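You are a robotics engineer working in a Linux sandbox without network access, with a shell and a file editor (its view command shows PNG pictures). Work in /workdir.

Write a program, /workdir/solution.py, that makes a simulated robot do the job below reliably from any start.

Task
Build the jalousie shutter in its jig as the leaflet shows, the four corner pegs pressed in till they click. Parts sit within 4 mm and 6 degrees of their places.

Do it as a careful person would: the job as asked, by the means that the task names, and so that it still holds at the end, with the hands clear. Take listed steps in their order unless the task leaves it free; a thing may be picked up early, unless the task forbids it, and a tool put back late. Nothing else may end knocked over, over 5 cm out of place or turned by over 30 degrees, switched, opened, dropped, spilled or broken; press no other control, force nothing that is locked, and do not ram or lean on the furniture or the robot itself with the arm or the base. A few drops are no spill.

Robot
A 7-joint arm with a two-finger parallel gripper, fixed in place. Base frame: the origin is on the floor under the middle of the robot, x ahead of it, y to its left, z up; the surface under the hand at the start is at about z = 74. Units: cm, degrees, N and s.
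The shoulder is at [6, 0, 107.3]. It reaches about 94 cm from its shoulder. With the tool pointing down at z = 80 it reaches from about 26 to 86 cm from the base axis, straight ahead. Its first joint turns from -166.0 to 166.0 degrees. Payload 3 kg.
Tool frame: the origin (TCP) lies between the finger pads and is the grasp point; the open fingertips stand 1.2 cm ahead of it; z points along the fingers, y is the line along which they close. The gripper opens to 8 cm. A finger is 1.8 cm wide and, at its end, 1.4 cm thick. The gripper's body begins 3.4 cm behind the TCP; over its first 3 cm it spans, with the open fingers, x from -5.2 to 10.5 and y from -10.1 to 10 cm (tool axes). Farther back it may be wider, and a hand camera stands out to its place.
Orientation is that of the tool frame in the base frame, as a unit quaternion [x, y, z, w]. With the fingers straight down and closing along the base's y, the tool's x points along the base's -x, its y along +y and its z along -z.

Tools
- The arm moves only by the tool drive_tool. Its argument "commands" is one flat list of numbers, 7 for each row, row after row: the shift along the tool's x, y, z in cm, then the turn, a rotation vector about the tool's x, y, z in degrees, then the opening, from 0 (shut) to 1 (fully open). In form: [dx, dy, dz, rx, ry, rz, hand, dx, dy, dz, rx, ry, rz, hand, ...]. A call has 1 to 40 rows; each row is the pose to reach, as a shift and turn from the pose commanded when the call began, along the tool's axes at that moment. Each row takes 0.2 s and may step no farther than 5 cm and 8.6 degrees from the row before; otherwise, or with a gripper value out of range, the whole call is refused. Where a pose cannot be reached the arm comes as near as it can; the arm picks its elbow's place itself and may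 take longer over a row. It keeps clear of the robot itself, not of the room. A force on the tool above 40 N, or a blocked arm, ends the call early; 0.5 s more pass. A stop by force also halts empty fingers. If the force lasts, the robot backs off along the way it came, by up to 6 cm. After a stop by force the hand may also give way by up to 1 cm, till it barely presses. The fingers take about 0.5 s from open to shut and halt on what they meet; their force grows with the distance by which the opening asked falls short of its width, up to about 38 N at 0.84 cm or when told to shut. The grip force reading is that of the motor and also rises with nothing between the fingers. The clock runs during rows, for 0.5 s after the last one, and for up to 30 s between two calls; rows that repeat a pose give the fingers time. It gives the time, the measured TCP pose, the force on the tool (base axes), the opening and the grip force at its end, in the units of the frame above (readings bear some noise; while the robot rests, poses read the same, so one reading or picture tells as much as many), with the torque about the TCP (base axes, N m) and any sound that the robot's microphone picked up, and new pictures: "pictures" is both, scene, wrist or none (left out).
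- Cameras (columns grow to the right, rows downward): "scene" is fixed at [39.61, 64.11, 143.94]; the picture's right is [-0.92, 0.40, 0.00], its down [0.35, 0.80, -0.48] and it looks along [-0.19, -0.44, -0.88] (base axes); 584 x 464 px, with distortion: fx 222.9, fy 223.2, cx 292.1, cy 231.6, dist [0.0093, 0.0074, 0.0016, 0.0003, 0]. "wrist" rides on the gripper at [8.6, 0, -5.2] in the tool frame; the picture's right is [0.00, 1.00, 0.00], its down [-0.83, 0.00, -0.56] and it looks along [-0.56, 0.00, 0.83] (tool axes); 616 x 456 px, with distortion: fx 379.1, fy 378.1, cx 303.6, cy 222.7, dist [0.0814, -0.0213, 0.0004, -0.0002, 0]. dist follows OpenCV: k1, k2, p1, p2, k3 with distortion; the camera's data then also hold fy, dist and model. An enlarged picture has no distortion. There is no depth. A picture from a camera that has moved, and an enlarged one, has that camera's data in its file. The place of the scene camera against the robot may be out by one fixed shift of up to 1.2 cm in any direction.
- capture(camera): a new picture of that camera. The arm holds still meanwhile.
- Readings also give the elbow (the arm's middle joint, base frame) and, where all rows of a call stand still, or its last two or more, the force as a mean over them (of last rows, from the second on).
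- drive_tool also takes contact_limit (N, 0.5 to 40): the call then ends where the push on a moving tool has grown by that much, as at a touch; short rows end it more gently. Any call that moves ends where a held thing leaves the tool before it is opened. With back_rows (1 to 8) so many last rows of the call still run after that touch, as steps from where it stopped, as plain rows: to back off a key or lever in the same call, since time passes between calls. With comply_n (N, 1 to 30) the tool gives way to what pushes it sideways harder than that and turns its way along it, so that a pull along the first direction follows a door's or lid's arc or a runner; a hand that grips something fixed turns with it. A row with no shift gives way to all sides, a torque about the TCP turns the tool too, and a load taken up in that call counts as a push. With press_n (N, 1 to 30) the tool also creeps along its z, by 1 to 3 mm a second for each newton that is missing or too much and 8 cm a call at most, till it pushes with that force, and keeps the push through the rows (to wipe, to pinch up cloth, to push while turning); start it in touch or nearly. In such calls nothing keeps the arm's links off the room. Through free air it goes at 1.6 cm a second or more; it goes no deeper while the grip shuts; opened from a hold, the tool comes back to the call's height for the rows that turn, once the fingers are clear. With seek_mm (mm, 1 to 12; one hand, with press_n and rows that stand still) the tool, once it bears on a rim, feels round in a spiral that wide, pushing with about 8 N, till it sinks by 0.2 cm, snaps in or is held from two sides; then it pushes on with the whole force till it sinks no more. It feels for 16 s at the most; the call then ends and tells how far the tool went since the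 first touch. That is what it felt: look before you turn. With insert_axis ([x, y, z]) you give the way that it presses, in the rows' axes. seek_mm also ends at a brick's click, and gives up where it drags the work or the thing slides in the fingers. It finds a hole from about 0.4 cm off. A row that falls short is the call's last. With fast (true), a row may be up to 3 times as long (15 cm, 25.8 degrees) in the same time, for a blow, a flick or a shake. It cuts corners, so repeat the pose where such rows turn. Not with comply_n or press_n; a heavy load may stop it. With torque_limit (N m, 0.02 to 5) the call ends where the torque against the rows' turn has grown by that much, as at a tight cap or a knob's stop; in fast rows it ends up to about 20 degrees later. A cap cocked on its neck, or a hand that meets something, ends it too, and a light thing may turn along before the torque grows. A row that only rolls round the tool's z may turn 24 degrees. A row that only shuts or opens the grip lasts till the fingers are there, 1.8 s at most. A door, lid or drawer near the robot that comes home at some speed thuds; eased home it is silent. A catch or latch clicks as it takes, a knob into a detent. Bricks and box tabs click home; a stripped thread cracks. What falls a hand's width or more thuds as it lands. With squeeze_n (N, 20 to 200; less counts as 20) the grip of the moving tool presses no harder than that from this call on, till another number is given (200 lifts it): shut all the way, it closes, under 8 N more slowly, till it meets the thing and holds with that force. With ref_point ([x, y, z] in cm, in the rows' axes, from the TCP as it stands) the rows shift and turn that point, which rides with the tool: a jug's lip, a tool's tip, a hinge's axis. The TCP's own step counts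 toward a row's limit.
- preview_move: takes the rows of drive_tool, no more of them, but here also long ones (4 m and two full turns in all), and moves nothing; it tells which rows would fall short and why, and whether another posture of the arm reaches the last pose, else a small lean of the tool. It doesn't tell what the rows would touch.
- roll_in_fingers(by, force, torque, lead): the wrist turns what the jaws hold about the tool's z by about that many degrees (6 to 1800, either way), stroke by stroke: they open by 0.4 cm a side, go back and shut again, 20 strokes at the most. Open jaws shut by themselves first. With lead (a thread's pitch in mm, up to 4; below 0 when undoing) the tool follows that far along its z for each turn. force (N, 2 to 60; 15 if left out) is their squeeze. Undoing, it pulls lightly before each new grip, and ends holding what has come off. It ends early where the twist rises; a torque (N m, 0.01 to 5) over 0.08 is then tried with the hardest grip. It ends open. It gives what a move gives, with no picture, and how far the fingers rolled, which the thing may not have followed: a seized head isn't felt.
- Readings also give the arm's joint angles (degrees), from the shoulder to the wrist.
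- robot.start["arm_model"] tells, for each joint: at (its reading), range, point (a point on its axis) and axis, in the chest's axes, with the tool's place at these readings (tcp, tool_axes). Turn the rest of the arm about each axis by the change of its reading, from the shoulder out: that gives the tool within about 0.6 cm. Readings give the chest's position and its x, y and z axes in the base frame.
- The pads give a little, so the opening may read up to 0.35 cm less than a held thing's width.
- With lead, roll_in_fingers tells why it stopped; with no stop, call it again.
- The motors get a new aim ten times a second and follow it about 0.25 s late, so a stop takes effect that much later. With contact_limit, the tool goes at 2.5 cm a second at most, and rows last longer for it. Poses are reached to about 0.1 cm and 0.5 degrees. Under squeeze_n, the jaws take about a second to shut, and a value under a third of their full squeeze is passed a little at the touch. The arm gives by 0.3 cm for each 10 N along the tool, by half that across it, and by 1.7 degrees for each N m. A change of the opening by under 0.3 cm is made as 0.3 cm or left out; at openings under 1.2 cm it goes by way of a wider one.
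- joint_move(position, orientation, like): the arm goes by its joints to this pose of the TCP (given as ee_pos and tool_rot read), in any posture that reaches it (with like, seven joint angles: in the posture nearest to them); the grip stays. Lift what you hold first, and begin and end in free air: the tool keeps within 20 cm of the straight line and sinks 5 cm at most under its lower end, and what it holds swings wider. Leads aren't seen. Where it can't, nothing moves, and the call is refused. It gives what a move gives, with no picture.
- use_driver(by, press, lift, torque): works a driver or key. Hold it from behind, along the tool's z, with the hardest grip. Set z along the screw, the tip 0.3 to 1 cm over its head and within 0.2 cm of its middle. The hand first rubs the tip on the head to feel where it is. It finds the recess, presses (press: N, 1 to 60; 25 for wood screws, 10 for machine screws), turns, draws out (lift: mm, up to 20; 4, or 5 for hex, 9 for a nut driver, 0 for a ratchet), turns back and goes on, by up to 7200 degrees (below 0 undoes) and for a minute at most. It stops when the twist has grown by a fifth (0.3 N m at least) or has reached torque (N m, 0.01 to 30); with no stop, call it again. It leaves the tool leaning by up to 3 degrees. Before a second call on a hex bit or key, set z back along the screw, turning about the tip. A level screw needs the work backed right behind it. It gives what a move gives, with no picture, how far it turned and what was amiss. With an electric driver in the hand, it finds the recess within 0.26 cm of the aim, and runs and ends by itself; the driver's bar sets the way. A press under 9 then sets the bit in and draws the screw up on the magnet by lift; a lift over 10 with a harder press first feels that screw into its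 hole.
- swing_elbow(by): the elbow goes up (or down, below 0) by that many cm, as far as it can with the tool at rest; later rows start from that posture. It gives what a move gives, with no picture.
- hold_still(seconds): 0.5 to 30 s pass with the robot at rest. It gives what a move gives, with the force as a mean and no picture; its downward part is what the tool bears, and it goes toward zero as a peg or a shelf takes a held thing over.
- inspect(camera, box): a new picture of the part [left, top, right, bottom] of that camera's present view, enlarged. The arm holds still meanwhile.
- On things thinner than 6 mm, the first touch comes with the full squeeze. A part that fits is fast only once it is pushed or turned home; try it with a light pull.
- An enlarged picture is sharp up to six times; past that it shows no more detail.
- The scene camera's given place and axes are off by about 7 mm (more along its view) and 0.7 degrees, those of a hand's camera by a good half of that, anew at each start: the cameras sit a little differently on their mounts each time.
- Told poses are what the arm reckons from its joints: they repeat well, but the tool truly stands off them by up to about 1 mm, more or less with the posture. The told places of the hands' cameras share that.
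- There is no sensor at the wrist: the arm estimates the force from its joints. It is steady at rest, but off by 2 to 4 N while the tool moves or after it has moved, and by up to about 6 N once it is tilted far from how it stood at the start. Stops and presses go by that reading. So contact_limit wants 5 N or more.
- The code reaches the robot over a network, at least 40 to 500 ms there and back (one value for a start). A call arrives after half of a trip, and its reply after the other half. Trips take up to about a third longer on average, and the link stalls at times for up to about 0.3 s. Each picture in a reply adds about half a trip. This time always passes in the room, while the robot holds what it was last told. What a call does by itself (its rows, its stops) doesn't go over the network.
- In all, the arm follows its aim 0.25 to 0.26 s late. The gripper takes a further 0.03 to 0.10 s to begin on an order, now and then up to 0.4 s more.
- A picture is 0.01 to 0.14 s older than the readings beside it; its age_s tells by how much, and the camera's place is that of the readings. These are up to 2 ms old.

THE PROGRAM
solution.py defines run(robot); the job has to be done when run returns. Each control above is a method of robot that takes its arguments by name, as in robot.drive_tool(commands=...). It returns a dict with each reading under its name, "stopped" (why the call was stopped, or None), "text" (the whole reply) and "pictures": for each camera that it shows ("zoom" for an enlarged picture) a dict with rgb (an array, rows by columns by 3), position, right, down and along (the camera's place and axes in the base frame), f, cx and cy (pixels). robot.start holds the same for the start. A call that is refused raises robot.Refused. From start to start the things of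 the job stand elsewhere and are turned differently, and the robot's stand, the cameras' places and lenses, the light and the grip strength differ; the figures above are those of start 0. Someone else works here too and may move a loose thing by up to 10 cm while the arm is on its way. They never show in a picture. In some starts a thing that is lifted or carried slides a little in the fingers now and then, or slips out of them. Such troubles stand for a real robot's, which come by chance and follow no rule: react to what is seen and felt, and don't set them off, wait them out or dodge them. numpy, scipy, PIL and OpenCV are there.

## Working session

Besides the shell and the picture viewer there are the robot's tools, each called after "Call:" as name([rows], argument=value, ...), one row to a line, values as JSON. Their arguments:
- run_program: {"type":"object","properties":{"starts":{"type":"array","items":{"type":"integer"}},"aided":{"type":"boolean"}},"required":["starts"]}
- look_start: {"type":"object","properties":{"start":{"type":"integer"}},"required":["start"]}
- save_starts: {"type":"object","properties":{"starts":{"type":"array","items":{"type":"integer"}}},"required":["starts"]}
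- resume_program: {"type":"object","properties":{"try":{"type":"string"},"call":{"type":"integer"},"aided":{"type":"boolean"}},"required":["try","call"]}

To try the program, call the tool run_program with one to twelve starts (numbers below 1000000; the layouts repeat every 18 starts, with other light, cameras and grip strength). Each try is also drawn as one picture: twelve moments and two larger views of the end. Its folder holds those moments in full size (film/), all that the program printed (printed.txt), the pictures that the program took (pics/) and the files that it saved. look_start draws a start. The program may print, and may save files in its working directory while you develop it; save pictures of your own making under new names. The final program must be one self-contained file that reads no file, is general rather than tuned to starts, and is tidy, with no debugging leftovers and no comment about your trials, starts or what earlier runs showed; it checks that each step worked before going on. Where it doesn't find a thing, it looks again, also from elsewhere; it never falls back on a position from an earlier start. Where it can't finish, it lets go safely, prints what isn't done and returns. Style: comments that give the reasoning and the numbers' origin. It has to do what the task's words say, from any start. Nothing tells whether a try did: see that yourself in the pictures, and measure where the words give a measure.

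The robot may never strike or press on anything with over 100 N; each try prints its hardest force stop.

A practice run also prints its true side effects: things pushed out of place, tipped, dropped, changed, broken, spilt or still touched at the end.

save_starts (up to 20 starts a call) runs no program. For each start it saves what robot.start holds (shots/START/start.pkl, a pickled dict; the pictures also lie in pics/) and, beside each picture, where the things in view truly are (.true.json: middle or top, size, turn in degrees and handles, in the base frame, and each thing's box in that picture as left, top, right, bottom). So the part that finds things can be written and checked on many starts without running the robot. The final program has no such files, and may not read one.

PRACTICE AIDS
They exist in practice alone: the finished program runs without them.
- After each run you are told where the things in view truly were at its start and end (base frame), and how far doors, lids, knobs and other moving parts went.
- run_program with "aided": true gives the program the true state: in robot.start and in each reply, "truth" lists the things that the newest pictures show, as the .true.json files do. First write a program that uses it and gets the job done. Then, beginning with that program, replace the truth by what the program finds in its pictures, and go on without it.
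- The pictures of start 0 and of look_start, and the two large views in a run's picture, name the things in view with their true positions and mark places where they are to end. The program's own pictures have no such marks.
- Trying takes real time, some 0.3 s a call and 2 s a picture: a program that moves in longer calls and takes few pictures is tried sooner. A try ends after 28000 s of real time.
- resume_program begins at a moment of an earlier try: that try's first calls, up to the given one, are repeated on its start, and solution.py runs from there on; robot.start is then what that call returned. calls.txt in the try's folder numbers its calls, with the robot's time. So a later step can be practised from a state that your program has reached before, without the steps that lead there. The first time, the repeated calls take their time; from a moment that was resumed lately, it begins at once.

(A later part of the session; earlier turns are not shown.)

```bash
cd /workdir; ls; ls src src_v1 dev runs; wc -l src/*.py src_v1/*.py dev/*.py; cat src/a_shapes.py
```

```text
dev
pics
runs
shots
solution.py
src
src_v1
start0
v
dev:
build.py
c1.py
c2.py
c3.py
c4.py
cal.py
fit.py
g.py
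hooks.py
lib.py
m1.py
m2.npy
m2.py
m3.py
m4.py
m5.py
m6.py
m7.py
mot0.py
pad.py
t1.py
t2.py
t3.py
vis.py

runs:
002_start1
003_start4
004_start4
005_start4
006_start0
007_start0
008_start0
009_start0
010_start0
011_start0
012_start0
013_start0
014_start0
015_start0
016_start0
017_start0
018_start0
019_start0
020_start1
020_start2
020_start3
020_start4

src:
a_shapes.py
b_vision.py
c_arm.py
d_job.py
e_build.py

src_v1:
a_shapes.py
b_vision.py
c_arm.py
d_job.py
e_build.py
   276 src/a_shapes.py
   430 src/b_vision.py
   176 src/c_arm.py
   182 src/d_job.py
   318 src/e_build.py
   254 src_v1/a_shapes.py
   350 src_v1/b_vision.py
   154 src_v1/c_arm.py
   120 src_v1/d_job.py
   318 src_v1/e_build.py
    16 dev/build.py
     6 dev/c1.py
    13 dev/c2.py
    13 dev/c3.py
    17 dev/c4.py
    13 dev/cal.py
    92 dev/fit.py
    12 dev/g.py
    68 dev/hooks.py
    22 dev/lib.py
    14 dev/m1.py
    60 dev/m2.py
    20 dev/m3.py
    27 dev/m4.py
    16 dev/m5.py
    24 dev/m6.py
    18 dev/m7.py
    31 dev/mot0.py
     8 dev/pad.py
    13 dev/t1.py
    10 dev/t2.py
     8 dev/t3.py
    33 dev/vis.py
  3132 total
"""Builds the jalousie shutter: rails, stiles, slats, cover strips, corner pegs.

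Everything is found by laying wire models of the parts over the hand camera's pictures. The jig
leaves about 1 mm of play, so the camera's mount is calibrated on the jig first, and before each
placing the held part and the jig are measured in one and the same picture.

Units are cm, degrees and N. Poses are 4 x 4 matrices. The jig's frame has its origin in the middle
of the plate's top, x along the long side to the robot's right and y away from the robot. A part's
frame has its origin in the part's middle, x along it and z up.
"""
import itertools

import cv2
import numpy as np
from numpy.linalg import inv, norm
from scipy.spatial.transform import Rotation


# ---------------------------------------------------------------------------------------------
# Poses
# ---------------------------------------------------------------------------------------------

def shift(x=0.0, y=0.0, z=0.0):
    pose = np.eye(4)
    pose[:3, 3] = x, y, z
    return pose


def turn(x=0.0, y=0.0, z=0.0):
    pose = np.eye(4)
    pose[:3, :3] = Rotation.from_rotvec([x, y, z], degrees=True).as_matrix()
    return pose


def from_six(six):
    """The pose for a shift and a rotation vector, or the poses for rows of them."""
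    six = np.array(six, float)
    poses = np.tile(np.eye(4), (*six.shape[:-1], 1, 1))
    poses[..., :3, 3] = six[..., :3]
    poses[..., :3, :3] = Rotation.from_rotvec(six[..., 3:], degrees=True).as_matrix()
    return poses


def offset(origin, pose):
    """Shift and rotation vector that lead from origin to pose, along origin's axes."""
    step = inv(origin) @ pose
    return np.r_[step[:3, 3], Rotation.from_matrix(step[:3, :3]).as_rotvec(degrees=True)]


def apply(pose, points):
    return np.asarray(points, float) @ pose[:3, :3].T + pose[:3, 3]


def apply_each(poses, points):
    return points @ poses[:, :3, :3].transpose(0, 2, 1) + poses[:, None, :3, 3]


def bearing(vector):
    return np.degrees(np.arctan2(vector[1], vector[0]))


def wrap(angle, low=-180.0):
    return (angle - low) % 360 + low


def raised(pose, by):
    return shift(z=by) @ pose


def at_height(pose, z):
    return raised(pose, z - pose[2, 3])


def box_distance(points, boxes):
    """Distance of each point from the nearest of the boxes [[low, high], ...]; below 0 inside."""
    beyond = np.maximum(boxes[:, 0] - points[:, None], points[:, None] - boxes[:, 1])
    return (norm(np.maximum(beyond, 0), axis=2) + np.minimum(beyond.max(2), 0)).min(1)


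def behind(points, eye, boxes, margin):
    """Which points the boxes, grown by margin, hide from the eye."""
    ray = (eye - points)[:, None] + 1e-9
    near = (boxes[:, 0] - margin - points[:, None]) / ray
    far = (boxes[:, 1] + margin - points[:, None]) / ray
    enter, leave = np.minimum(near, far).max(2), np.maximum(near, far).min(2)
    return ((leave > np.maximum(enter, 0)) & (enter < 1)).any(1)


# ---------------------------------------------------------------------------------------------
# The kit. Its measures were taken from close pictures of the parts.
# ---------------------------------------------------------------------------------------------

PLATE = 1.0                      # thickness of the jig's plate
FRAME = 3.8                      # height of rails and stiles; their half laps are half of it
POST = 4.2                       # the corner posts stand 0.4 over the frame and hold the strips too
HOLE_X, HOLE_Y = 15.3, 8.6       # peg holes, which are also the middle lines of rails and stiles
HOLE_RADIUS = 0.45
SLOT_LEAN = 40.0                 # the leaflet shows the slats leaning to the right, to +x
SLOT_WIDTH = 0.68
SLOTS = -10.8 + 2.7 * np.arange(9)       # x of each slot's middle line at the height SLOT_LEVEL
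SLOT_LEVEL = 2.05                        # there a seated slat has its middle
RACK_PITCH, PEG_PITCH = 2.4, 4.0
SAMPLE = 0.1                     # spacing of the points on a wire model's edges
X, Y, Z = np.eye(3)


def box(x, y, z):
    return np.sort(np.array([x, y, z], float).T, axis=0)


def centred(size):
    return np.array([-np.array(size) / 2, np.array(size) / 2])


def line(start, end, normal, other=None, smooth=False):
    """Samples of an edge, as rows of point, tangent, the normals of its two faces and a flag.

    A smooth edge is a facet's border on a round thing: it only shows as the outline.
    """
    start, end = np.array(start, float), np.array(end, float)
    length = norm(end - start)
    count = max(1, round(length / SAMPLE))
    points = start + (np.arange(count)[:, None] + 0.5) / count * (end - start)
    rest = np.r_[(end - start) / length, normal, normal if other is None else other, smooth]
    return np.hstack([points, np.tile(rest, (count, 1))])


def box_edges(boxes, rounding=0.0):
    """The convex edges of the solid that the boxes make up; rounded ones seem to lie a bit inward."""
    rows = []
    for (low, high), axis, a, b in itertools.product(boxes, range(3), (-1, 1), (-1, 1)):
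        along, first, second = np.roll(np.eye(3), -axis, axis=0)
        first, second = a * first, b * second
        middle, half = (low + high) / 2, (high - low) / 2
        corner = middle + (first + second) * half
        edge = line(corner - along * half, corner + along * half, first, second)
        for side in (first - second, second - first):
            edge = edge[box_distance(edge[:, :3] + 0.01 * side, boxes) > 0]
        edge[:, :3] -= rounding * (first + second)
        rows.append(edge)
    return np.vstack(rows)


def ring(centre, radius, face, flank=None, smooth=False):
    """A level circle between two faces whose normals are given as (outward, upward)."""
    rows = []
    for angle in np.linspace(0, 2 * np.pi, round(2 * np.pi * radius / SAMPLE), endpoint=False):
        out = np.cos(angle) * X + np.sin(angle) * Y
        normals = [n[0] * out + n[1] * Z for n in (face, flank or face)]
        rows.append(np.r_[centre + radius * out, np.cross(Z, out), *normals, smooth])
    return np.array(rows)


def cylinder(radius, low, high, count=36):
    rows = []
    for angle in np.arange(count) * 2 * np.pi / count:
        before, out, after = (np.cos(a) * X + np.sin(a) * Y
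                              for a in angle + np.array([-1, 0, 1]) * np.pi / count)
        rows.append(line(radius * out + low * Z, radius * out + high * Z, before, after, True))
    return np.vstack(rows)


def holes(x, low, high):
    return np.vstack([ring(np.array([end * x, 0, z]), HOLE_RADIUS, (0, up))
                      for end in (-1, 1) for z, up in ((low, -1), (high, 1))])


class Shape:
    """A wire model: edge samples, boxes for what it hides or blocks, points that show its colour."""

    def __init__(self, name, colour, boxes, edges, core):
        self.name, self.colour = name, colour
        self.boxes, self.edges, self.core = np.array(boxes), edges, np.array(core, float)
        self.corners = np.array([corner for low, high in self.boxes for corner in itertools.product(*zip(low, high))])
        self.size = np.ptp(self.corners, axis=0)


def along_x(half, y=(0.0,), z=0.0):
    return [(x, across, z) for x in np.linspace(-half, half, 9) for across in y]


def rail_shape():
    boxes = np.array([box((-10, 10), (-1.7, 1.7), (-1.9, 0)), box((-7.15, 7.15), (-1.7, 1.7), (0, 1.9))])
    edges = np.vstack([box_edges(boxes), holes(HOLE_Y, -1.9, 0)])
    return Shape('rail', 'blue', boxes, edges, along_x(7.0, (-1.0, 1.0), -0.5))


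def stile_shape(side):
    """A stile whose slots open to side * y and lean to +x; side 0 leaves the slots out."""
    boxes = np.array([box((-17, 17), (-1.4, 1.4), (0, 1.9)), box((-13.57, 13.57), (-1.4, 1.4), (-1.9, 0))])
    edges = np.vstack([box_edges(boxes), holes(HOLE_X, 0, 1.9)])
    if side:
        # A slot is 0.9 deep. Its mouth runs from 0.75 to 2.0 past the slot's middle, and the
        # overhanging lip stands at 0.88, 0.1 under the top.
        mouth = ((edges[:, None, 0] - SLOTS > 0.7) & (edges[:, None, 0] - SLOTS < 2.05)).any(1)
        edges = edges[~(mouth & (side * edges[:, 1] > 1.3) & (edges[:, 2] > 1.8))]
        lips = [line((x + 0.88, side * 0.6, 1.8), (x + 0.88, side * 1.3, 1.8), Z) for x in SLOTS]
        backs = [line((x + 0.95, side * 0.5, 1.9), (x + 1.65, side * 0.5, 1.9), Z) for x in SLOTS]
        edges = np.vstack([edges, *lips, *backs])
    return Shape('stile', 'blue', boxes, edges, along_x(14.0, (-0.6, 0.6), 1.2))


def strip_shape():
    boxes = np.array([centred((34, 2.8, 1.0))])
    edges = np.vstack([box_edges(boxes), holes(HOLE_X, -0.5, 0.5)])
    return Shape('cover strip', 'blue', boxes, edges, along_x(14.0, (-0.6, 0.6)))


def slat_shape():
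    boxes = np.array([centred((15.8, 0.6, 3.8))])
    edges = box_edges(boxes, 0.012)
    edges[abs(edges[:, 3]) < 0.5, 12] = 1        # rounded by 1 mm, the short edges are only crisp as outlines
    return Shape('slat', 'white', boxes, edges, along_x(7.0, z=1.2))


def peg_shape():
    # The shank is 0.8 by 4.4, the head 1.6 by 1.4, chamfered to 1.2 at its top.
    boxes = [box((-0.35, 0.35), (-0.35, 0.35), (-2.9, 1.5)), box((-0.7, 0.7), (-0.7, 0.7), (1.5, 2.9))]
    edges = np.vstack([cylinder(0.8, 1.55, 2.55), cylinder(0.4, -2.5, 1.5),
                       ring(2.9 * Z, 0.6, (0, 1), (0.83, 0.55)),
                       ring(2.6 * Z, 0.8, (0.83, 0.55), (1, 0), True),
                       ring(1.5 * Z, 0.8, (1, 0), (0, -1)),
                       ring(-2.9 * Z, 0.29, (0.95, -0.3), (0, -1))])
    return Shape('peg', 'wood', boxes, edges, [(0, 0, z) for z in (-2, -1, 0, 1, 1.7, 2.1, 2.5)])


def jig_shape():
    boxes = [box((-18.4, 18.4), (-11.4, 11.4), (-PLATE, 0))]
    for end in (-1, 1):
        boxes.append(box((end * 12.9, end * 13.5), (-3, 3), (0, 0.3)))
        for side in (-1, 1):
            boxes.append(box((end * 17.1, end * 18.3), (side * 7.1, side * 11.3), (0, POST)))
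            boxes.append(box((end * 14.1, end * 17.1), (side * 10.1, side * 11.3), (0, POST)))
    boxes = np.array(boxes)
    return Shape('jig', 'wood', boxes, box_edges(boxes, 0.025), along_x(16.0, (-9.0, 0.0, 9.0)))


RAIL, STRIP, SLAT, PEG, JIG = rail_shape(), strip_shape(), slat_shape(), peg_shape(), jig_shape()
STILE, SLOTTED = stile_shape(0), {side: stile_shape(side) for side in (-1, 1)}
KIT = {RAIL: 2, STILE: 2, SLAT: 9, STRIP: 2, PEG: 4}
# The holders, with their origins on the table. Slats stand on the rack's floor, 0.8 up, between
# teeth; pegs stand 0.4 up in their block.
RACK_BOXES = np.array([box((-5.0, 5.0), (-11.1, 11.1), (0, 1.85))])
BLOCK_BOXES = np.array([box((-7.7, 7.7), (-1.7, 1.7), (0, 2.6))])
RACK_SEATS = [shift(0, RACK_PITCH * (i - 4), 0.8 + 1.9) for i in range(9)]
BLOCK_SEATS = [shift(PEG_PITCH * (i - 1.5), 0, 0.4 + 2.9) for i in range(4)]


class Thing:
    def __init__(self, shape, pose):
        self.shape, self.pose = shape, pose

    @property
    def corners(self):
        return apply(self.pose, self.shape.corners)

    def distance(self, points):
        return box_distance(apply(inv(self.pose), points), self.shape.boxes)

    def roll(self):
        """The quarter turns about its length, in degrees, by which it lies off its feet."""
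        return max((0, 90, 180, 270), key=lambda roll: (self.pose @ turn(x=roll))[2, 2])


def holder_shape(part, seats):
    """A holder with parts in these seats. The rack shows by its slats, the block by itself too."""
    name, boxes = ('rack', RACK_BOXES) if part is SLAT else ('block', BLOCK_BOXES)
    edges = np.vstack([part.edges + np.r_[seat[:3, 3], np.zeros(10)] for seat in seats])
    solids = np.vstack([boxes] + [part.boxes + seat[:3, 3] for seat in seats])
    if part is SLAT:
        edges, core = edges[edges[:, 2] > 3.0], np.vstack([apply(s, part.core[::2]) for s in seats])
    else:
        edges, core = np.vstack([edges[edges[:, 2] > 2.7], box_edges(boxes)]), along_x(6.8, (-0.8, 0.8), 2)
    return Shape(name, part.colour, solids, edges, core)
```

```bash
cd /workdir; cat src/b_vision.py
```

```text
# ---------------------------------------------------------------------------------------------
# Vision
# ---------------------------------------------------------------------------------------------

def finger_boxes(opening):
    """Pads and the flared backs of both fingers, in the tool's frame."""
    inner = opening / 2
    return np.array([box((-0.9, 0.9), (side * (inner + a), side * (inner + b)), z)
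                     for side in (-1, 1)
                     for a, b, z in ((0, 1.4, (-0.5, 1.0)), (0.7, 2.0, (-1.6, -0.5)), (1.3, 2.6, (-3.4, -1.6)))])


class View:
    """A picture with its camera's pose; tool and opening tell where the fingers were."""

    BINS = 8

    def __init__(self, picture, mount=None):
        self.rgb = np.asarray(picture['rgb'], np.uint8)
        self.told = shift(*picture['position'])
        axes = np.column_stack([picture['right'], picture['down'], picture['along']])
        self.told[:3, :3] = Rotation.from_matrix(axes).as_matrix()
        self.pose = self.told if mount is None else self.told @ mount
        self.focal = np.array([picture['f'], picture.get('fy', picture['f'])], float)
        self.centre = np.array([picture['cx'], picture['cy']], float)
        self.dist = np.array(picture.get('dist', np.zeros(5)), float)
        self.tool, self.opening = None, 0.0
        self.smooth = cv2.GaussianBlur(self.rgb.astype(np.float32), (0, 0), 0.7)
        # The table's hue is 10 to 18 degrees, the wood's 34 to 41, the paint's 205 to 222.
        hue, saturation, value = cv2.split(cv2.cvtColor(self.smooth / 255, cv2.COLOR_RGB2HSV))
        self.colours = {'blue': (hue > 180) & (hue < 260) & (saturation > 0.12),
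                        'wood': (hue > 25) & (hue < 55) & (saturation > 0.3),
                        'white': (saturation < np.where((hue > 25) & (hue < 70), 0.47, 0.3)) & (value > 0.1)}
        self.distances, self.threshold = self.edge_maps()

    def edge_maps(self, explained=()):
        """For each of 8 edge directions, every pixel's distance from the nearest such edge.

        The edges of the things given as explained are left out.
        """
        image = cv2.GaussianBlur(self.smooth, (0, 0), 0.6)
        dx, dy = cv2.Sobel(image, cv2.CV_32F, 1, 0), cv2.Sobel(image, cv2.CV_32F, 0, 1)
        channel = (dx * dx + dy * dy).argmax(2)[..., None]
        dx, dy = (np.take_along_axis(d, channel, 2)[..., 0] for d in (dx, dy))
        grain = float(np.median(np.hypot(dx, dy)))
        low = max(10.0, 2.5 * grain)
        edges = cv2.Canny((8 * dx).astype(np.int16), (8 * dy).astype(np.int16), 8 * low, 14 * low,
                          L2gradient=True)
        for thing in explained:
            samples = self.visible(thing.shape, thing.pose, [other for other in explained if other is not thing])
            for u, v in self.project(apply(thing.pose, samples[:, :3]))[0]:
                cv2.circle(edges, (round(u), round(v)), 3, 0, -1)
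        direction = (np.arctan2(dy, dx) / np.pi + 0.5) * self.BINS
        maps = []
        for k in range(self.BINS):
            alike = abs((direction - k + self.BINS / 2) % self.BINS - self.BINS / 2) < 1.0
            maps.append(cv2.distanceTransform((~(alike & (edges > 0))).astype(np.uint8), cv2.DIST_L2, 3))
        return np.array(maps), low / 4

    def pixels(self, points):
        """Pixels of points given in the camera's frame, and whether they lie in the picture."""
        depth = np.maximum(points[..., 2], 1e-3)
        x, y = np.clip(points[..., 0] / depth, -1.6, 1.6), np.clip(points[..., 1] / depth, -1.6, 1.6)
        k1, k2, p1, p2, k3 = self.dist
        r2 = x * x + y * y
        gain = 1 + r2 * (k1 + r2 * (k2 + r2 * k3))
        u = self.centre[0] + self.focal[0] * (x * gain + 2 * p1 * x * y + p2 * (r2 + 2 * x * x))
        v = self.centre[1] + self.focal[1] * (y * gain + p1 * (r2 + 2 * y * y) + 2 * p2 * x * y)
        rows, columns = self.rgb.shape[:2]
        inside = (depth > 1) & (r2 < 2.5) & (u > 3) & (u < columns - 4) & (v > 3) & (v < rows - 4)
        return np.stack([u, v], -1), inside

    def project(self, points):
        return self.pixels(apply(inv(self.pose), points))

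    def coloured(self, points, colour):
        """Which points show this colour, and which lie in the picture at all."""
        uv, inside = self.project(points)
        uv = (uv * inside[..., None] + 0.5).astype(int)
        return self.colours[colour][uv[..., 1], uv[..., 0]] & inside, inside

    def hidden(self, points, things):
        """Which points the fingers or these things hide."""
        screens = [(thing.pose, thing.shape.boxes, -0.06) for thing in things]
        if self.tool is not None:
            screens.append((self.tool, finger_boxes(self.opening), 0.08))
        hidden = np.zeros(len(points), bool)
        for pose, boxes, margin in screens:
            back = inv(pose)
            hidden |= behind(apply(back, points), apply(back, self.pose[:3, 3]), boxes, margin)
        return hidden

    def visible(self, shape, pose, others):
        """The shape's edge samples that this view should show, about 4 pixels apart or more."""
        edges = shape.edges[facing(shape.edges, apply(inv(pose), self.pose[:3, 3])[None])[0]]
        uv, inside = self.project(apply(pose, edges[:, :3]))
        lengths = norm(self.project(apply(pose, edges[:, :3] + SAMPLE * edges[:, 3:6]))[0] - uv, axis=1)
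        edges = edges[np.diff(np.floor(np.cumsum(inside * np.minimum(lengths / 4, 1)) + 0.5), prepend=0) > 0]
        return edges[~self.hidden(apply(pose, edges[:, :3]), [Thing(shape, pose), *others])]

    def agreement(self, edges, poses, slack):
        """For each pose, the share of the edge samples with a like edge within about slack cm.

        Samples outside the picture count as half a miss, so that a thing mostly in view wins.
        """
        scores = []
        for start in range(0, len(poses), 2000):
            local = (inv(self.pose) @ poses[start:start + 2000]).astype(np.float32)
            axes, origins = local[:, :3, :3].transpose(0, 2, 1), local[:, None, :3, 3]
            points = edges[:, :3].astype(np.float32) @ axes + origins
            tangents = edges[:, 3:6].astype(np.float32) @ axes
            shown = facing(edges, -(origins @ local[:, :3, :3])[:, 0])
            uv, inside = self.pixels(points)
            uv = (uv * inside[..., None] + 0.5).astype(int)
            way = tangents[..., :2] * points[..., 2:] - points[..., :2] * tangents[..., 2:]
            bins = np.rint(np.arctan2(way[..., 1], way[..., 0]) / np.pi * self.BINS).astype(int) % self.BINS
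            reach = 1.0 + slack * self.focal[0] / np.maximum(points[..., 2], 1)
            hits = np.exp(-0.5 * (self.distances[bins, uv[..., 1], uv[..., 0]] / reach) ** 2)
            scores.append((hits * (shown & inside)).sum(1) / ((shown * (0.5 + 0.5 * inside)).sum(1) + 1))
        return np.concatenate(scores)

    def match(self, edges, pose, slack):
        """Looks across each edge sample for the picture's edge, up to slack cm and 2 pixels away.

        Gives the samples in the camera's frame, the gradient of their offset from the edge, that
        offset in pixels, whether there is an edge at all, and the pixels to a cm.
        """
        local = inv(self.pose) @ pose
        points = apply(local, edges[:, :3])
        uv = self.pixels(points)[0]
        slopes = np.stack([self.pixels(points + 1e-3 * axis)[0] - uv for axis in np.eye(3)], 2) / 1e-3
        along = np.einsum('nij,nj->ni', slopes, edges[:, 3:6] @ local[:3, :3].T)
        along /= norm(along, axis=1, keepdims=True) + 1e-9
        across = along[:, ::-1] * (1, -1)
        scale = self.focal[0] / points[:, 2]
        reach = np.minimum(2.0 + slack * scale, 30.0)
        steps = np.arange(-np.ceil(reach.max()) - 2, np.ceil(reach.max()) + 2.1, 0.5)
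        profile = 0
        for aside in (-1.5, 0, 1.5):
            grid = (uv[:, None] + steps[:, None] * across[:, None] + aside * along[:, None]).astype(np.float32)
            profile += cv2.remap(self.smooth, grid[..., 0], grid[..., 1], cv2.INTER_LINEAR,
                                 borderMode=cv2.BORDER_REPLICATE) / 3
        slope = norm(profile[:, 2:] - profile[:, :-2], axis=2)
        before, here, after, steps = slope[:, :-2], slope[:, 1:-1], slope[:, 2:], steps[2:-2]
        peaks = (here >= before) & (here > after) & (here > self.threshold) & (abs(steps) <= reach[:, None])
        # The root keeps a strong edge nearby from stealing a faint one that is right on the spot.
        merit = peaks * np.sqrt(here) * np.exp(-(steps / reach[:, None]) ** 2)
        best = np.arange(len(uv)), merit.argmax(1)
        bend = np.minimum(before[best] - 2 * here[best] + after[best], -1e-6)
        misses = steps[best[1]] + 0.25 * np.clip((before[best] - after[best]) / bend, -1, 1)
        return points, np.einsum('ni,nij->nj', across, slopes), misses, peaks[best], scale


def facing(edges, eyes):
    """For each eye (in the shape's frame), which edge samples face it."""
    first, second = (eyes @ edges[:, k:k + 3].T > (edges[:, :3] * edges[:, k:k + 3]).sum(1) for k in (6, 9))
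    return np.where(edges[:, 12] > 0, first ^ second, first | second)


def thinned(edges, count):
    """About count samples. Those across the shape are kept best: few of them fix it lengthwise."""
    lengthwise = abs(edges[:, 3]) > 0.99
    return np.vstack([group[np.unique(np.linspace(0, len(group) - 1, min(len(group), count // 2)).astype(int))]
                      for group in (edges[lengthwise], edges[~lengthwise])])


def normal_equations(view, edges, pose, slack):
    """Robust least squares terms for a step of the shape's pose (first six) and the camera's."""
    points, gradient, misses, found, scale = view.match(edges, pose, slack)
    own = gradient @ (inv(view.pose) @ pose)[:3, :3]
    jacobian = np.hstack([own, np.radians(np.cross(edges[:, :3], own)),
                          -gradient, -np.radians(np.cross(points, gradient))])
    # An edge is good to half a pixel and the model to 0.2 mm. Neighbouring samples err alike,
    # so each counts as a tenth of a measurement.
    noise = np.hypot(0.5, 0.02 * scale)
    weights = 0.1 * found / noise ** 2 / (1 + (misses / (noise + 0.4 * slack * scale)) ** 2) ** 2
    return jacobian.T @ (weights[:, None] * jacobian), jacobian.T @ (weights * misses)


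def refine(views, shape, pose, spread, others=(), slacks=(0.3, 0.2, 0.1, 0.05, 0.02, 0.0), prior=None):
    """Fits the pose to the pictures' edges; spread tells how far it may be off prior, per axis."""
    prior = pose if prior is None else prior
    stiffness = 1 / np.maximum(spread, 1e-4) ** 2
    for slack in slacks:
        matrix, vector = np.diag(stiffness), stiffness * offset(pose, prior)
        for view in views:
            edges = view.visible(shape, pose, others)
            if len(edges):
                terms = normal_equations(view, edges, pose, slack)
                matrix, vector = matrix + terms[0][:6, :6], vector + terms[1][:6]
        pose = pose @ from_six(np.linalg.solve(matrix, vector))
    return pose


def sharpness(view, shape, pose, others=(), tolerance=0.03):
    """The share of the shape's edges that the view shows within a pixel and tolerance cm."""
    edges = view.visible(shape, pose, others)
    if len(edges) < 15:
        return 0.0
    _, _, misses, found, scale = view.match(edges, pose, 0.03)
    good = found & (abs(misses) < 0.9 + tolerance * scale)
    # Edges along and across count apart, or a long part would pass anywhere along its line.
    lengthwise = abs(edges[:, 3]) > 0.99
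    shares = [good[group].mean() for group in (lengthwise, ~lengthwise) if group.sum() >= 4]
    return float(np.prod(shares) ** (1 / len(shares)))


def quality(view, shape, pose, others=()):
    """How well the view bears out the shape at this pose, 0 to 1, by its edges and its colour."""
    core = apply(pose, shape.core)
    right, inside = view.coloured(core, shape.colour)
    plain = inside & ~view.hidden(core, others)
    colour = (right[plain].sum() + 1) / (plain.sum() + 1)
    return sharpness(view, shape, pose, others) * min(1.0, colour / 0.8)


def shown(view, shape, pose, others):
    """The share of the shape that the view has in plain sight."""
    core = apply(pose, shape.core)
    return (view.project(core)[1] & ~view.hidden(core, others)).mean()


def overlaps(thing, others):
    return any(other.distance(apply(thing.pose, thing.shape.core)).min() < 0 for other in others)


def best_nearby(view, shape, pose, ranges, slack, others=(), pivot=None):
    """Tries the pose shifted and turned over a grid; ranges holds the values for each of six axes.

    They are the pose's own axes, or those of pivot.
    """
    edges = view.visible(shape, pose, others)
    if len(edges) < 10:
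        return pose
    pivot = pose if pivot is None else pivot
    steps = np.array(list(itertools.product(*ranges)), float)
    poses = pivot @ from_six(steps) @ (inv(pivot) @ pose)
    # Of equal fits the one nearest to the given pose wins.
    strain = norm(steps / (abs(steps).max(0) + 1e-9), axis=1)
    return poses[(view.agreement(thinned(edges, 200), poses, slack) - 0.02 * strain).argmax()]


def span(half, step):
    count = int(round(half / step))
    return np.arange(-count, count + 1) * step


def level_spread(pose, flat=0.5, height=0.05, yaw=2.0):
    """Spread for a thing that rests on a level surface, along its own axes."""
    upright = abs(pose[2, :3]) > 0.7
    return np.r_[np.where(upright, height, flat), np.where(upright, yaw, 0.03)]


def search(view, shape, rest, centre, radius, step=0.4, turns=180, others=(), count=6):
    """Finds the shape within radius of centre, at any yaw; rest gives its height and attitude.

    Gives [(quality, pose)], the best first. Places are sifted by colour, then ranked by their
    edges, and the best few are fitted properly.
    """
    line_steps = span(radius, step)
    spots = np.stack(np.meshgrid(line_steps, line_steps, [0.0]), -1).reshape(-1, 3)
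    spots = spots[norm(spots, axis=1) <= radius] + (centre[0], centre[1], 0)
    spots = spots[view.project(spots + rest[:3, 3])[1]]
    core = shape.core[np.random.default_rng(0).permutation(len(shape.core))]
    # A step of yaw moves the shape's ends by about one step of the grid.
    yaw_step = min(12.0, np.degrees(1.3 * step / (shape.size.max() / 2)))
    poses = []
    for yaw in np.arange(0, turns, yaw_step):
        pose, left, wrong = turn(z=yaw) @ rest, spots, np.zeros(len(spots))
        for seen, point in enumerate(apply(pose, core)):
            right, inside = view.coloured(left + point, shape.colour)
            wrong = wrong + (inside & ~right) + 0.3 * ~inside
            keep = wrong <= 1.0 + 0.2 * seen
            left, wrong = left[keep], wrong[keep]
        batch = np.tile(pose, (len(left), 1, 1))
        batch[:, :3, 3] += left
        poses.append(batch)
    poses = np.concatenate(poses)
    if not len(poses):
        return []
    upward = shape.edges[~behind(shape.edges[:, :3], 60 * rest[2, :3], shape.boxes, -0.06)]
    for samples, keep in ((50, 4000), (260, 600)):
        poses = poses[np.argsort(-view.agreement(thinned(upward, samples), poses, 0.45 * step))[:keep]]
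    found = []
    while len(poses) and len(found) < count:
        pose = refine([view], shape, poses[0], level_spread(poses[0], 1.0, 0.15, 4.0), others,
                      np.array([1.0, 0.8, 0.5, 0.25, 0.1, 0.0]) * step)
        found.append((quality(view, shape, pose, others), pose))
        apart = norm(poses[:, :3, 3] - poses[0, :3, 3], axis=1) > 3 * step
        poses = poses[apart | (np.einsum('nij,ij->n', poses[:, :3, :3], poses[0, :3, :3]) < 2.97)]
    return sorted(found, key=lambda item: -item[0])


def likely_poses(views, shape, near, others, random):
    """Random poses near a point of the table that put the shape on its colour in all the views."""
    def coloured(points):
        seen = [view.coloured(points, shape.colour) for view in views]
        return np.all([right | ~inside for right, inside in seen], 0) & (sum(inside for _, inside in seen) > 1)

    spots = near + random.uniform((-16, -16, 0.2), (16, 16, 9), (400000, 3))
    spots = spots[coloured(spots)]
    for other in others:
        spots = spots[other.distance(spots) > 0.2]
    if not len(spots):
        return np.zeros((0, 4, 4))
    count, length = 600000, shape.size.max()
    spots = spots[random.integers(len(spots), size=count)]
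    # Nothing here is over 6 cm tall, which limits how steeply a long part can lean on it.
    yaws, slopes = random.uniform(-np.pi, np.pi, count), random.triangular(-1, 0, 1, count) * min(1.2, 13 / length)
    axes = np.c_[np.cos(yaws) * np.cos(slopes), np.sin(yaws) * np.cos(slopes), -np.sin(slopes)]
    left = np.flatnonzero(spots[:, 2] - abs(axes[:, 2]) * length / 2 > near[2])
    wrong = np.zeros(len(left))
    for share in (0.4, -0.4, 0.2, -0.2, 0.3, -0.3, 0.1, -0.1):
        wrong += ~coloured(spots[left] + share * length * axes[left])
        left, wrong = left[wrong < 3], wrong[wrong < 3]
    left = np.resize(left[np.argsort(wrong, kind='stable')[:12000]], 24000 * bool(len(left)))
    rolls = np.pi / 2 * random.integers(4, size=len(left)) + random.laplace(0, 0.25, len(left))
    poses = from_six(np.c_[spots[left], Rotation.from_euler('ZYX', np.c_[yaws[left], slopes[left], rolls]).as_rotvec(True)])
    return poses @ lengthwise_frame(shape).T


def lengthwise_frame(shape):
    """A turn of the shape's frame that brings x along the shape; only a peg is longest along z."""
    return turn(y=-90) if shape is PEG else np.eye(4)


def hunt(views, shape, near, others):
    """Finds a shape that may lie anyhow near a point of the table. Gives its quality and pose.

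    Random poses climb by random steps toward the edges that the other things don't explain.
    """
    random = np.random.default_rng(0)
    for view in views:
        view.distances = view.edge_maps(others)[0]

    def score(poses, samples, slack):
        sunk = np.maximum(near[2] - apply_each(poses, shape.corners)[..., 2].min(1), 0)
        return sum(view.agreement(thinned(shape.edges, samples), poses, slack) for view in views) - 0.5 * sunk

    poses = likely_poses(views, shape, near, others, random)
    if not len(poses):
        return 0.0, None
    poses = poses[np.argsort(-score(poses, 110, 0.35))]
    frame, swing = lengthwise_frame(shape), np.degrees(2 / shape.size.max())
    for keep, size in ((400, 1.0), (300, 0.8), (200, 0.7), (150, 0.5), (100, 0.4), (80, 0.3), (60, 0.2), (40, 0.1)):
        steps = size * random.normal(size=(keep, 30, 6)) * (1.5, 0.5, 0.5, 15, 0.5 * swing, 0.5 * swing)
        steps *= random.random(steps.shape) < 0.6
        steps[:, 0], steps[:, 1:4] = 0, [(0, 0, 0, roll, 0, 0) for roll in (90, 180, 270)]
        tried = (np.resize(poses, (keep, 1, 4, 4)) @ frame) @ from_six(steps.reshape(-1, 6)).reshape(keep, 30, 4, 4) @ frame.T
        scores = score(tried.reshape(-1, 4, 4), 170, 0.3 * size).reshape(keep, 30)
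        poses = tried[np.arange(keep), scores.argmax(1)][np.argsort(-scores.max(1))]
    found = []
    while len(poses) and len(found) < 12:
        for roll in (0, 90, 180, 270) if len(found) < 8 else (0,):
            pose = refine(views, shape, poses[0] @ frame @ turn(x=roll) @ frame.T, [1, 1, 1, 8, 8, 8], others)
            if not overlaps(Thing(shape, pose), others):
                found.append((np.mean([quality(view, shape, pose, others) for view in views]), pose))
        poses = poses[norm(poses[:, :3, 3] - poses[0, :3, 3], axis=1) > 0.6]
    return max(found, key=lambda item: item[0], default=(0.0, None))


def register(view, fixed, others=(), slacks=(0.2, 0.1, 0.05, 0.02, 0.0), doubt=1.0):
    """Moves the view's camera till the fixed things lie where it shows them.

    The arm's own reckoning is off by up to 1 mm and 0.2 degrees, which changes with its posture.
    Gives the transform from true poses to the ones that the arm has to be told there.
    """
    reckoned = view.pose
    stiffness = 1 / (doubt * np.array([0.1, 0.1, 0.1, 0.2, 0.2, 0.2])) ** 2
    shown = [view.visible(thing.shape, thing.pose, [t for t in (*fixed, *others) if t is not thing])
             for thing in fixed]
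    for slack in slacks:
        matrix, vector = np.diag(stiffness), stiffness * offset(view.pose, reckoned)
        for thing, edges in zip(fixed, shown):
            if len(edges):
                terms = normal_equations(view, edges, thing.pose, slack)
                matrix, vector = matrix + terms[0][6:, 6:], vector + terms[1][6:]
        view.pose = view.pose @ from_six(np.linalg.solve(matrix, vector))
    view.tool = view.pose @ inv(reckoned) @ view.tool
    return reckoned @ inv(view.pose)


def calibrate(views, pose):
    """Fits the hand camera's mount and the jig's pose to views of the jig from all sides.

    The unknowns are the jig's step (the table is level), the mount (off by about 4 mm and 0.4
    degrees, as given) and the arm's own small error in each view.
    """
    stiffness = 1 / np.r_[1, 1, 1, 0.1, 0.1, 2, [0.4] * 6, np.tile(np.repeat([0.05, 0.1], 3), len(views))] ** 2
    state, blocks = np.zeros(len(stiffness)), np.eye(len(stiffness)).reshape(-1, 6, len(stiffness))
    for view, own in zip(views, blocks[2:]):
        # With the hand turned round the mount's error counts twice, so each view is first laid on by itself.
        seen = best_nearby(view, JIG, pose, (span(2.7, 0.3), span(2.7, 0.3), span(1.0, 0.5), [0], [0], span(1, 1)), 0.15)
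        state += offset(view.told, pose @ inv(seen) @ view.told) @ own
    for slack in (0.3, 0.3, 0.2, 0.1, 0.05, 0.0, 0.0):
        matrix, vector, jig = np.diag(stiffness), -stiffness * state, pose @ from_six(state[:6])
        for view, own in zip(views, blocks[2:]):
            picked = np.vstack([blocks[0], blocks[1] + own])
            view.pose = view.told @ from_six(picked[6:] @ state)
            edges = view.visible(JIG, jig, ())
            if len(edges):
                terms = normal_equations(view, edges, jig, slack)
                matrix, vector = matrix + picked.T @ terms[0] @ picked, vector + picked.T @ terms[1]
        state += np.linalg.solve(matrix, vector)
    dbg('calib', state[:12], abs(state[12:]).reshape(-1, 6).max(0), [round(quality(v, JIG, jig), 2) for v in views])  #DBG
    return from_six(state[6:12]), pose @ from_six(state[:6])


def slotted(stile, views):
    """The stile with its slots put in, turned so that they lean to its +x; None if it's unclear.

    The row of mouths lies off the stile's middle. Of the four spots 12.2 from the middle, at
    either end and on either side, only one has a mouth; the others are plain.
    """
    spots = list(itertools.product((1, -1), (1, -1)))
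    roughness = np.zeros(4)
    for view in views:
        patches = [view.project(apply(stile.pose, [[(end * x, side * y, 1.9) for x in np.arange(11.2, 13.1, 0.1)]
                                                   for y in (0.8, 0.95, 1.1)])) for end, side in spots]
        if all(inside.all() for _, inside in patches):
            for k, (uv, _) in enumerate(patches):
                shades = cv2.remap(view.smooth, uv.astype(np.float32), None, cv2.INTER_LINEAR).mean((0, 2))
                roughness[k] += shades.std() / shades.mean()
    dbg('rough', roughness * 100)  #DBG
    if roughness.max() <= 1.8 * np.sort(roughness)[-2]:
        return None
    end, side = spots[roughness.argmax()]
    return Thing(SLOTTED[end * side], stile.pose @ turn(z=90 - 90 * end))
```

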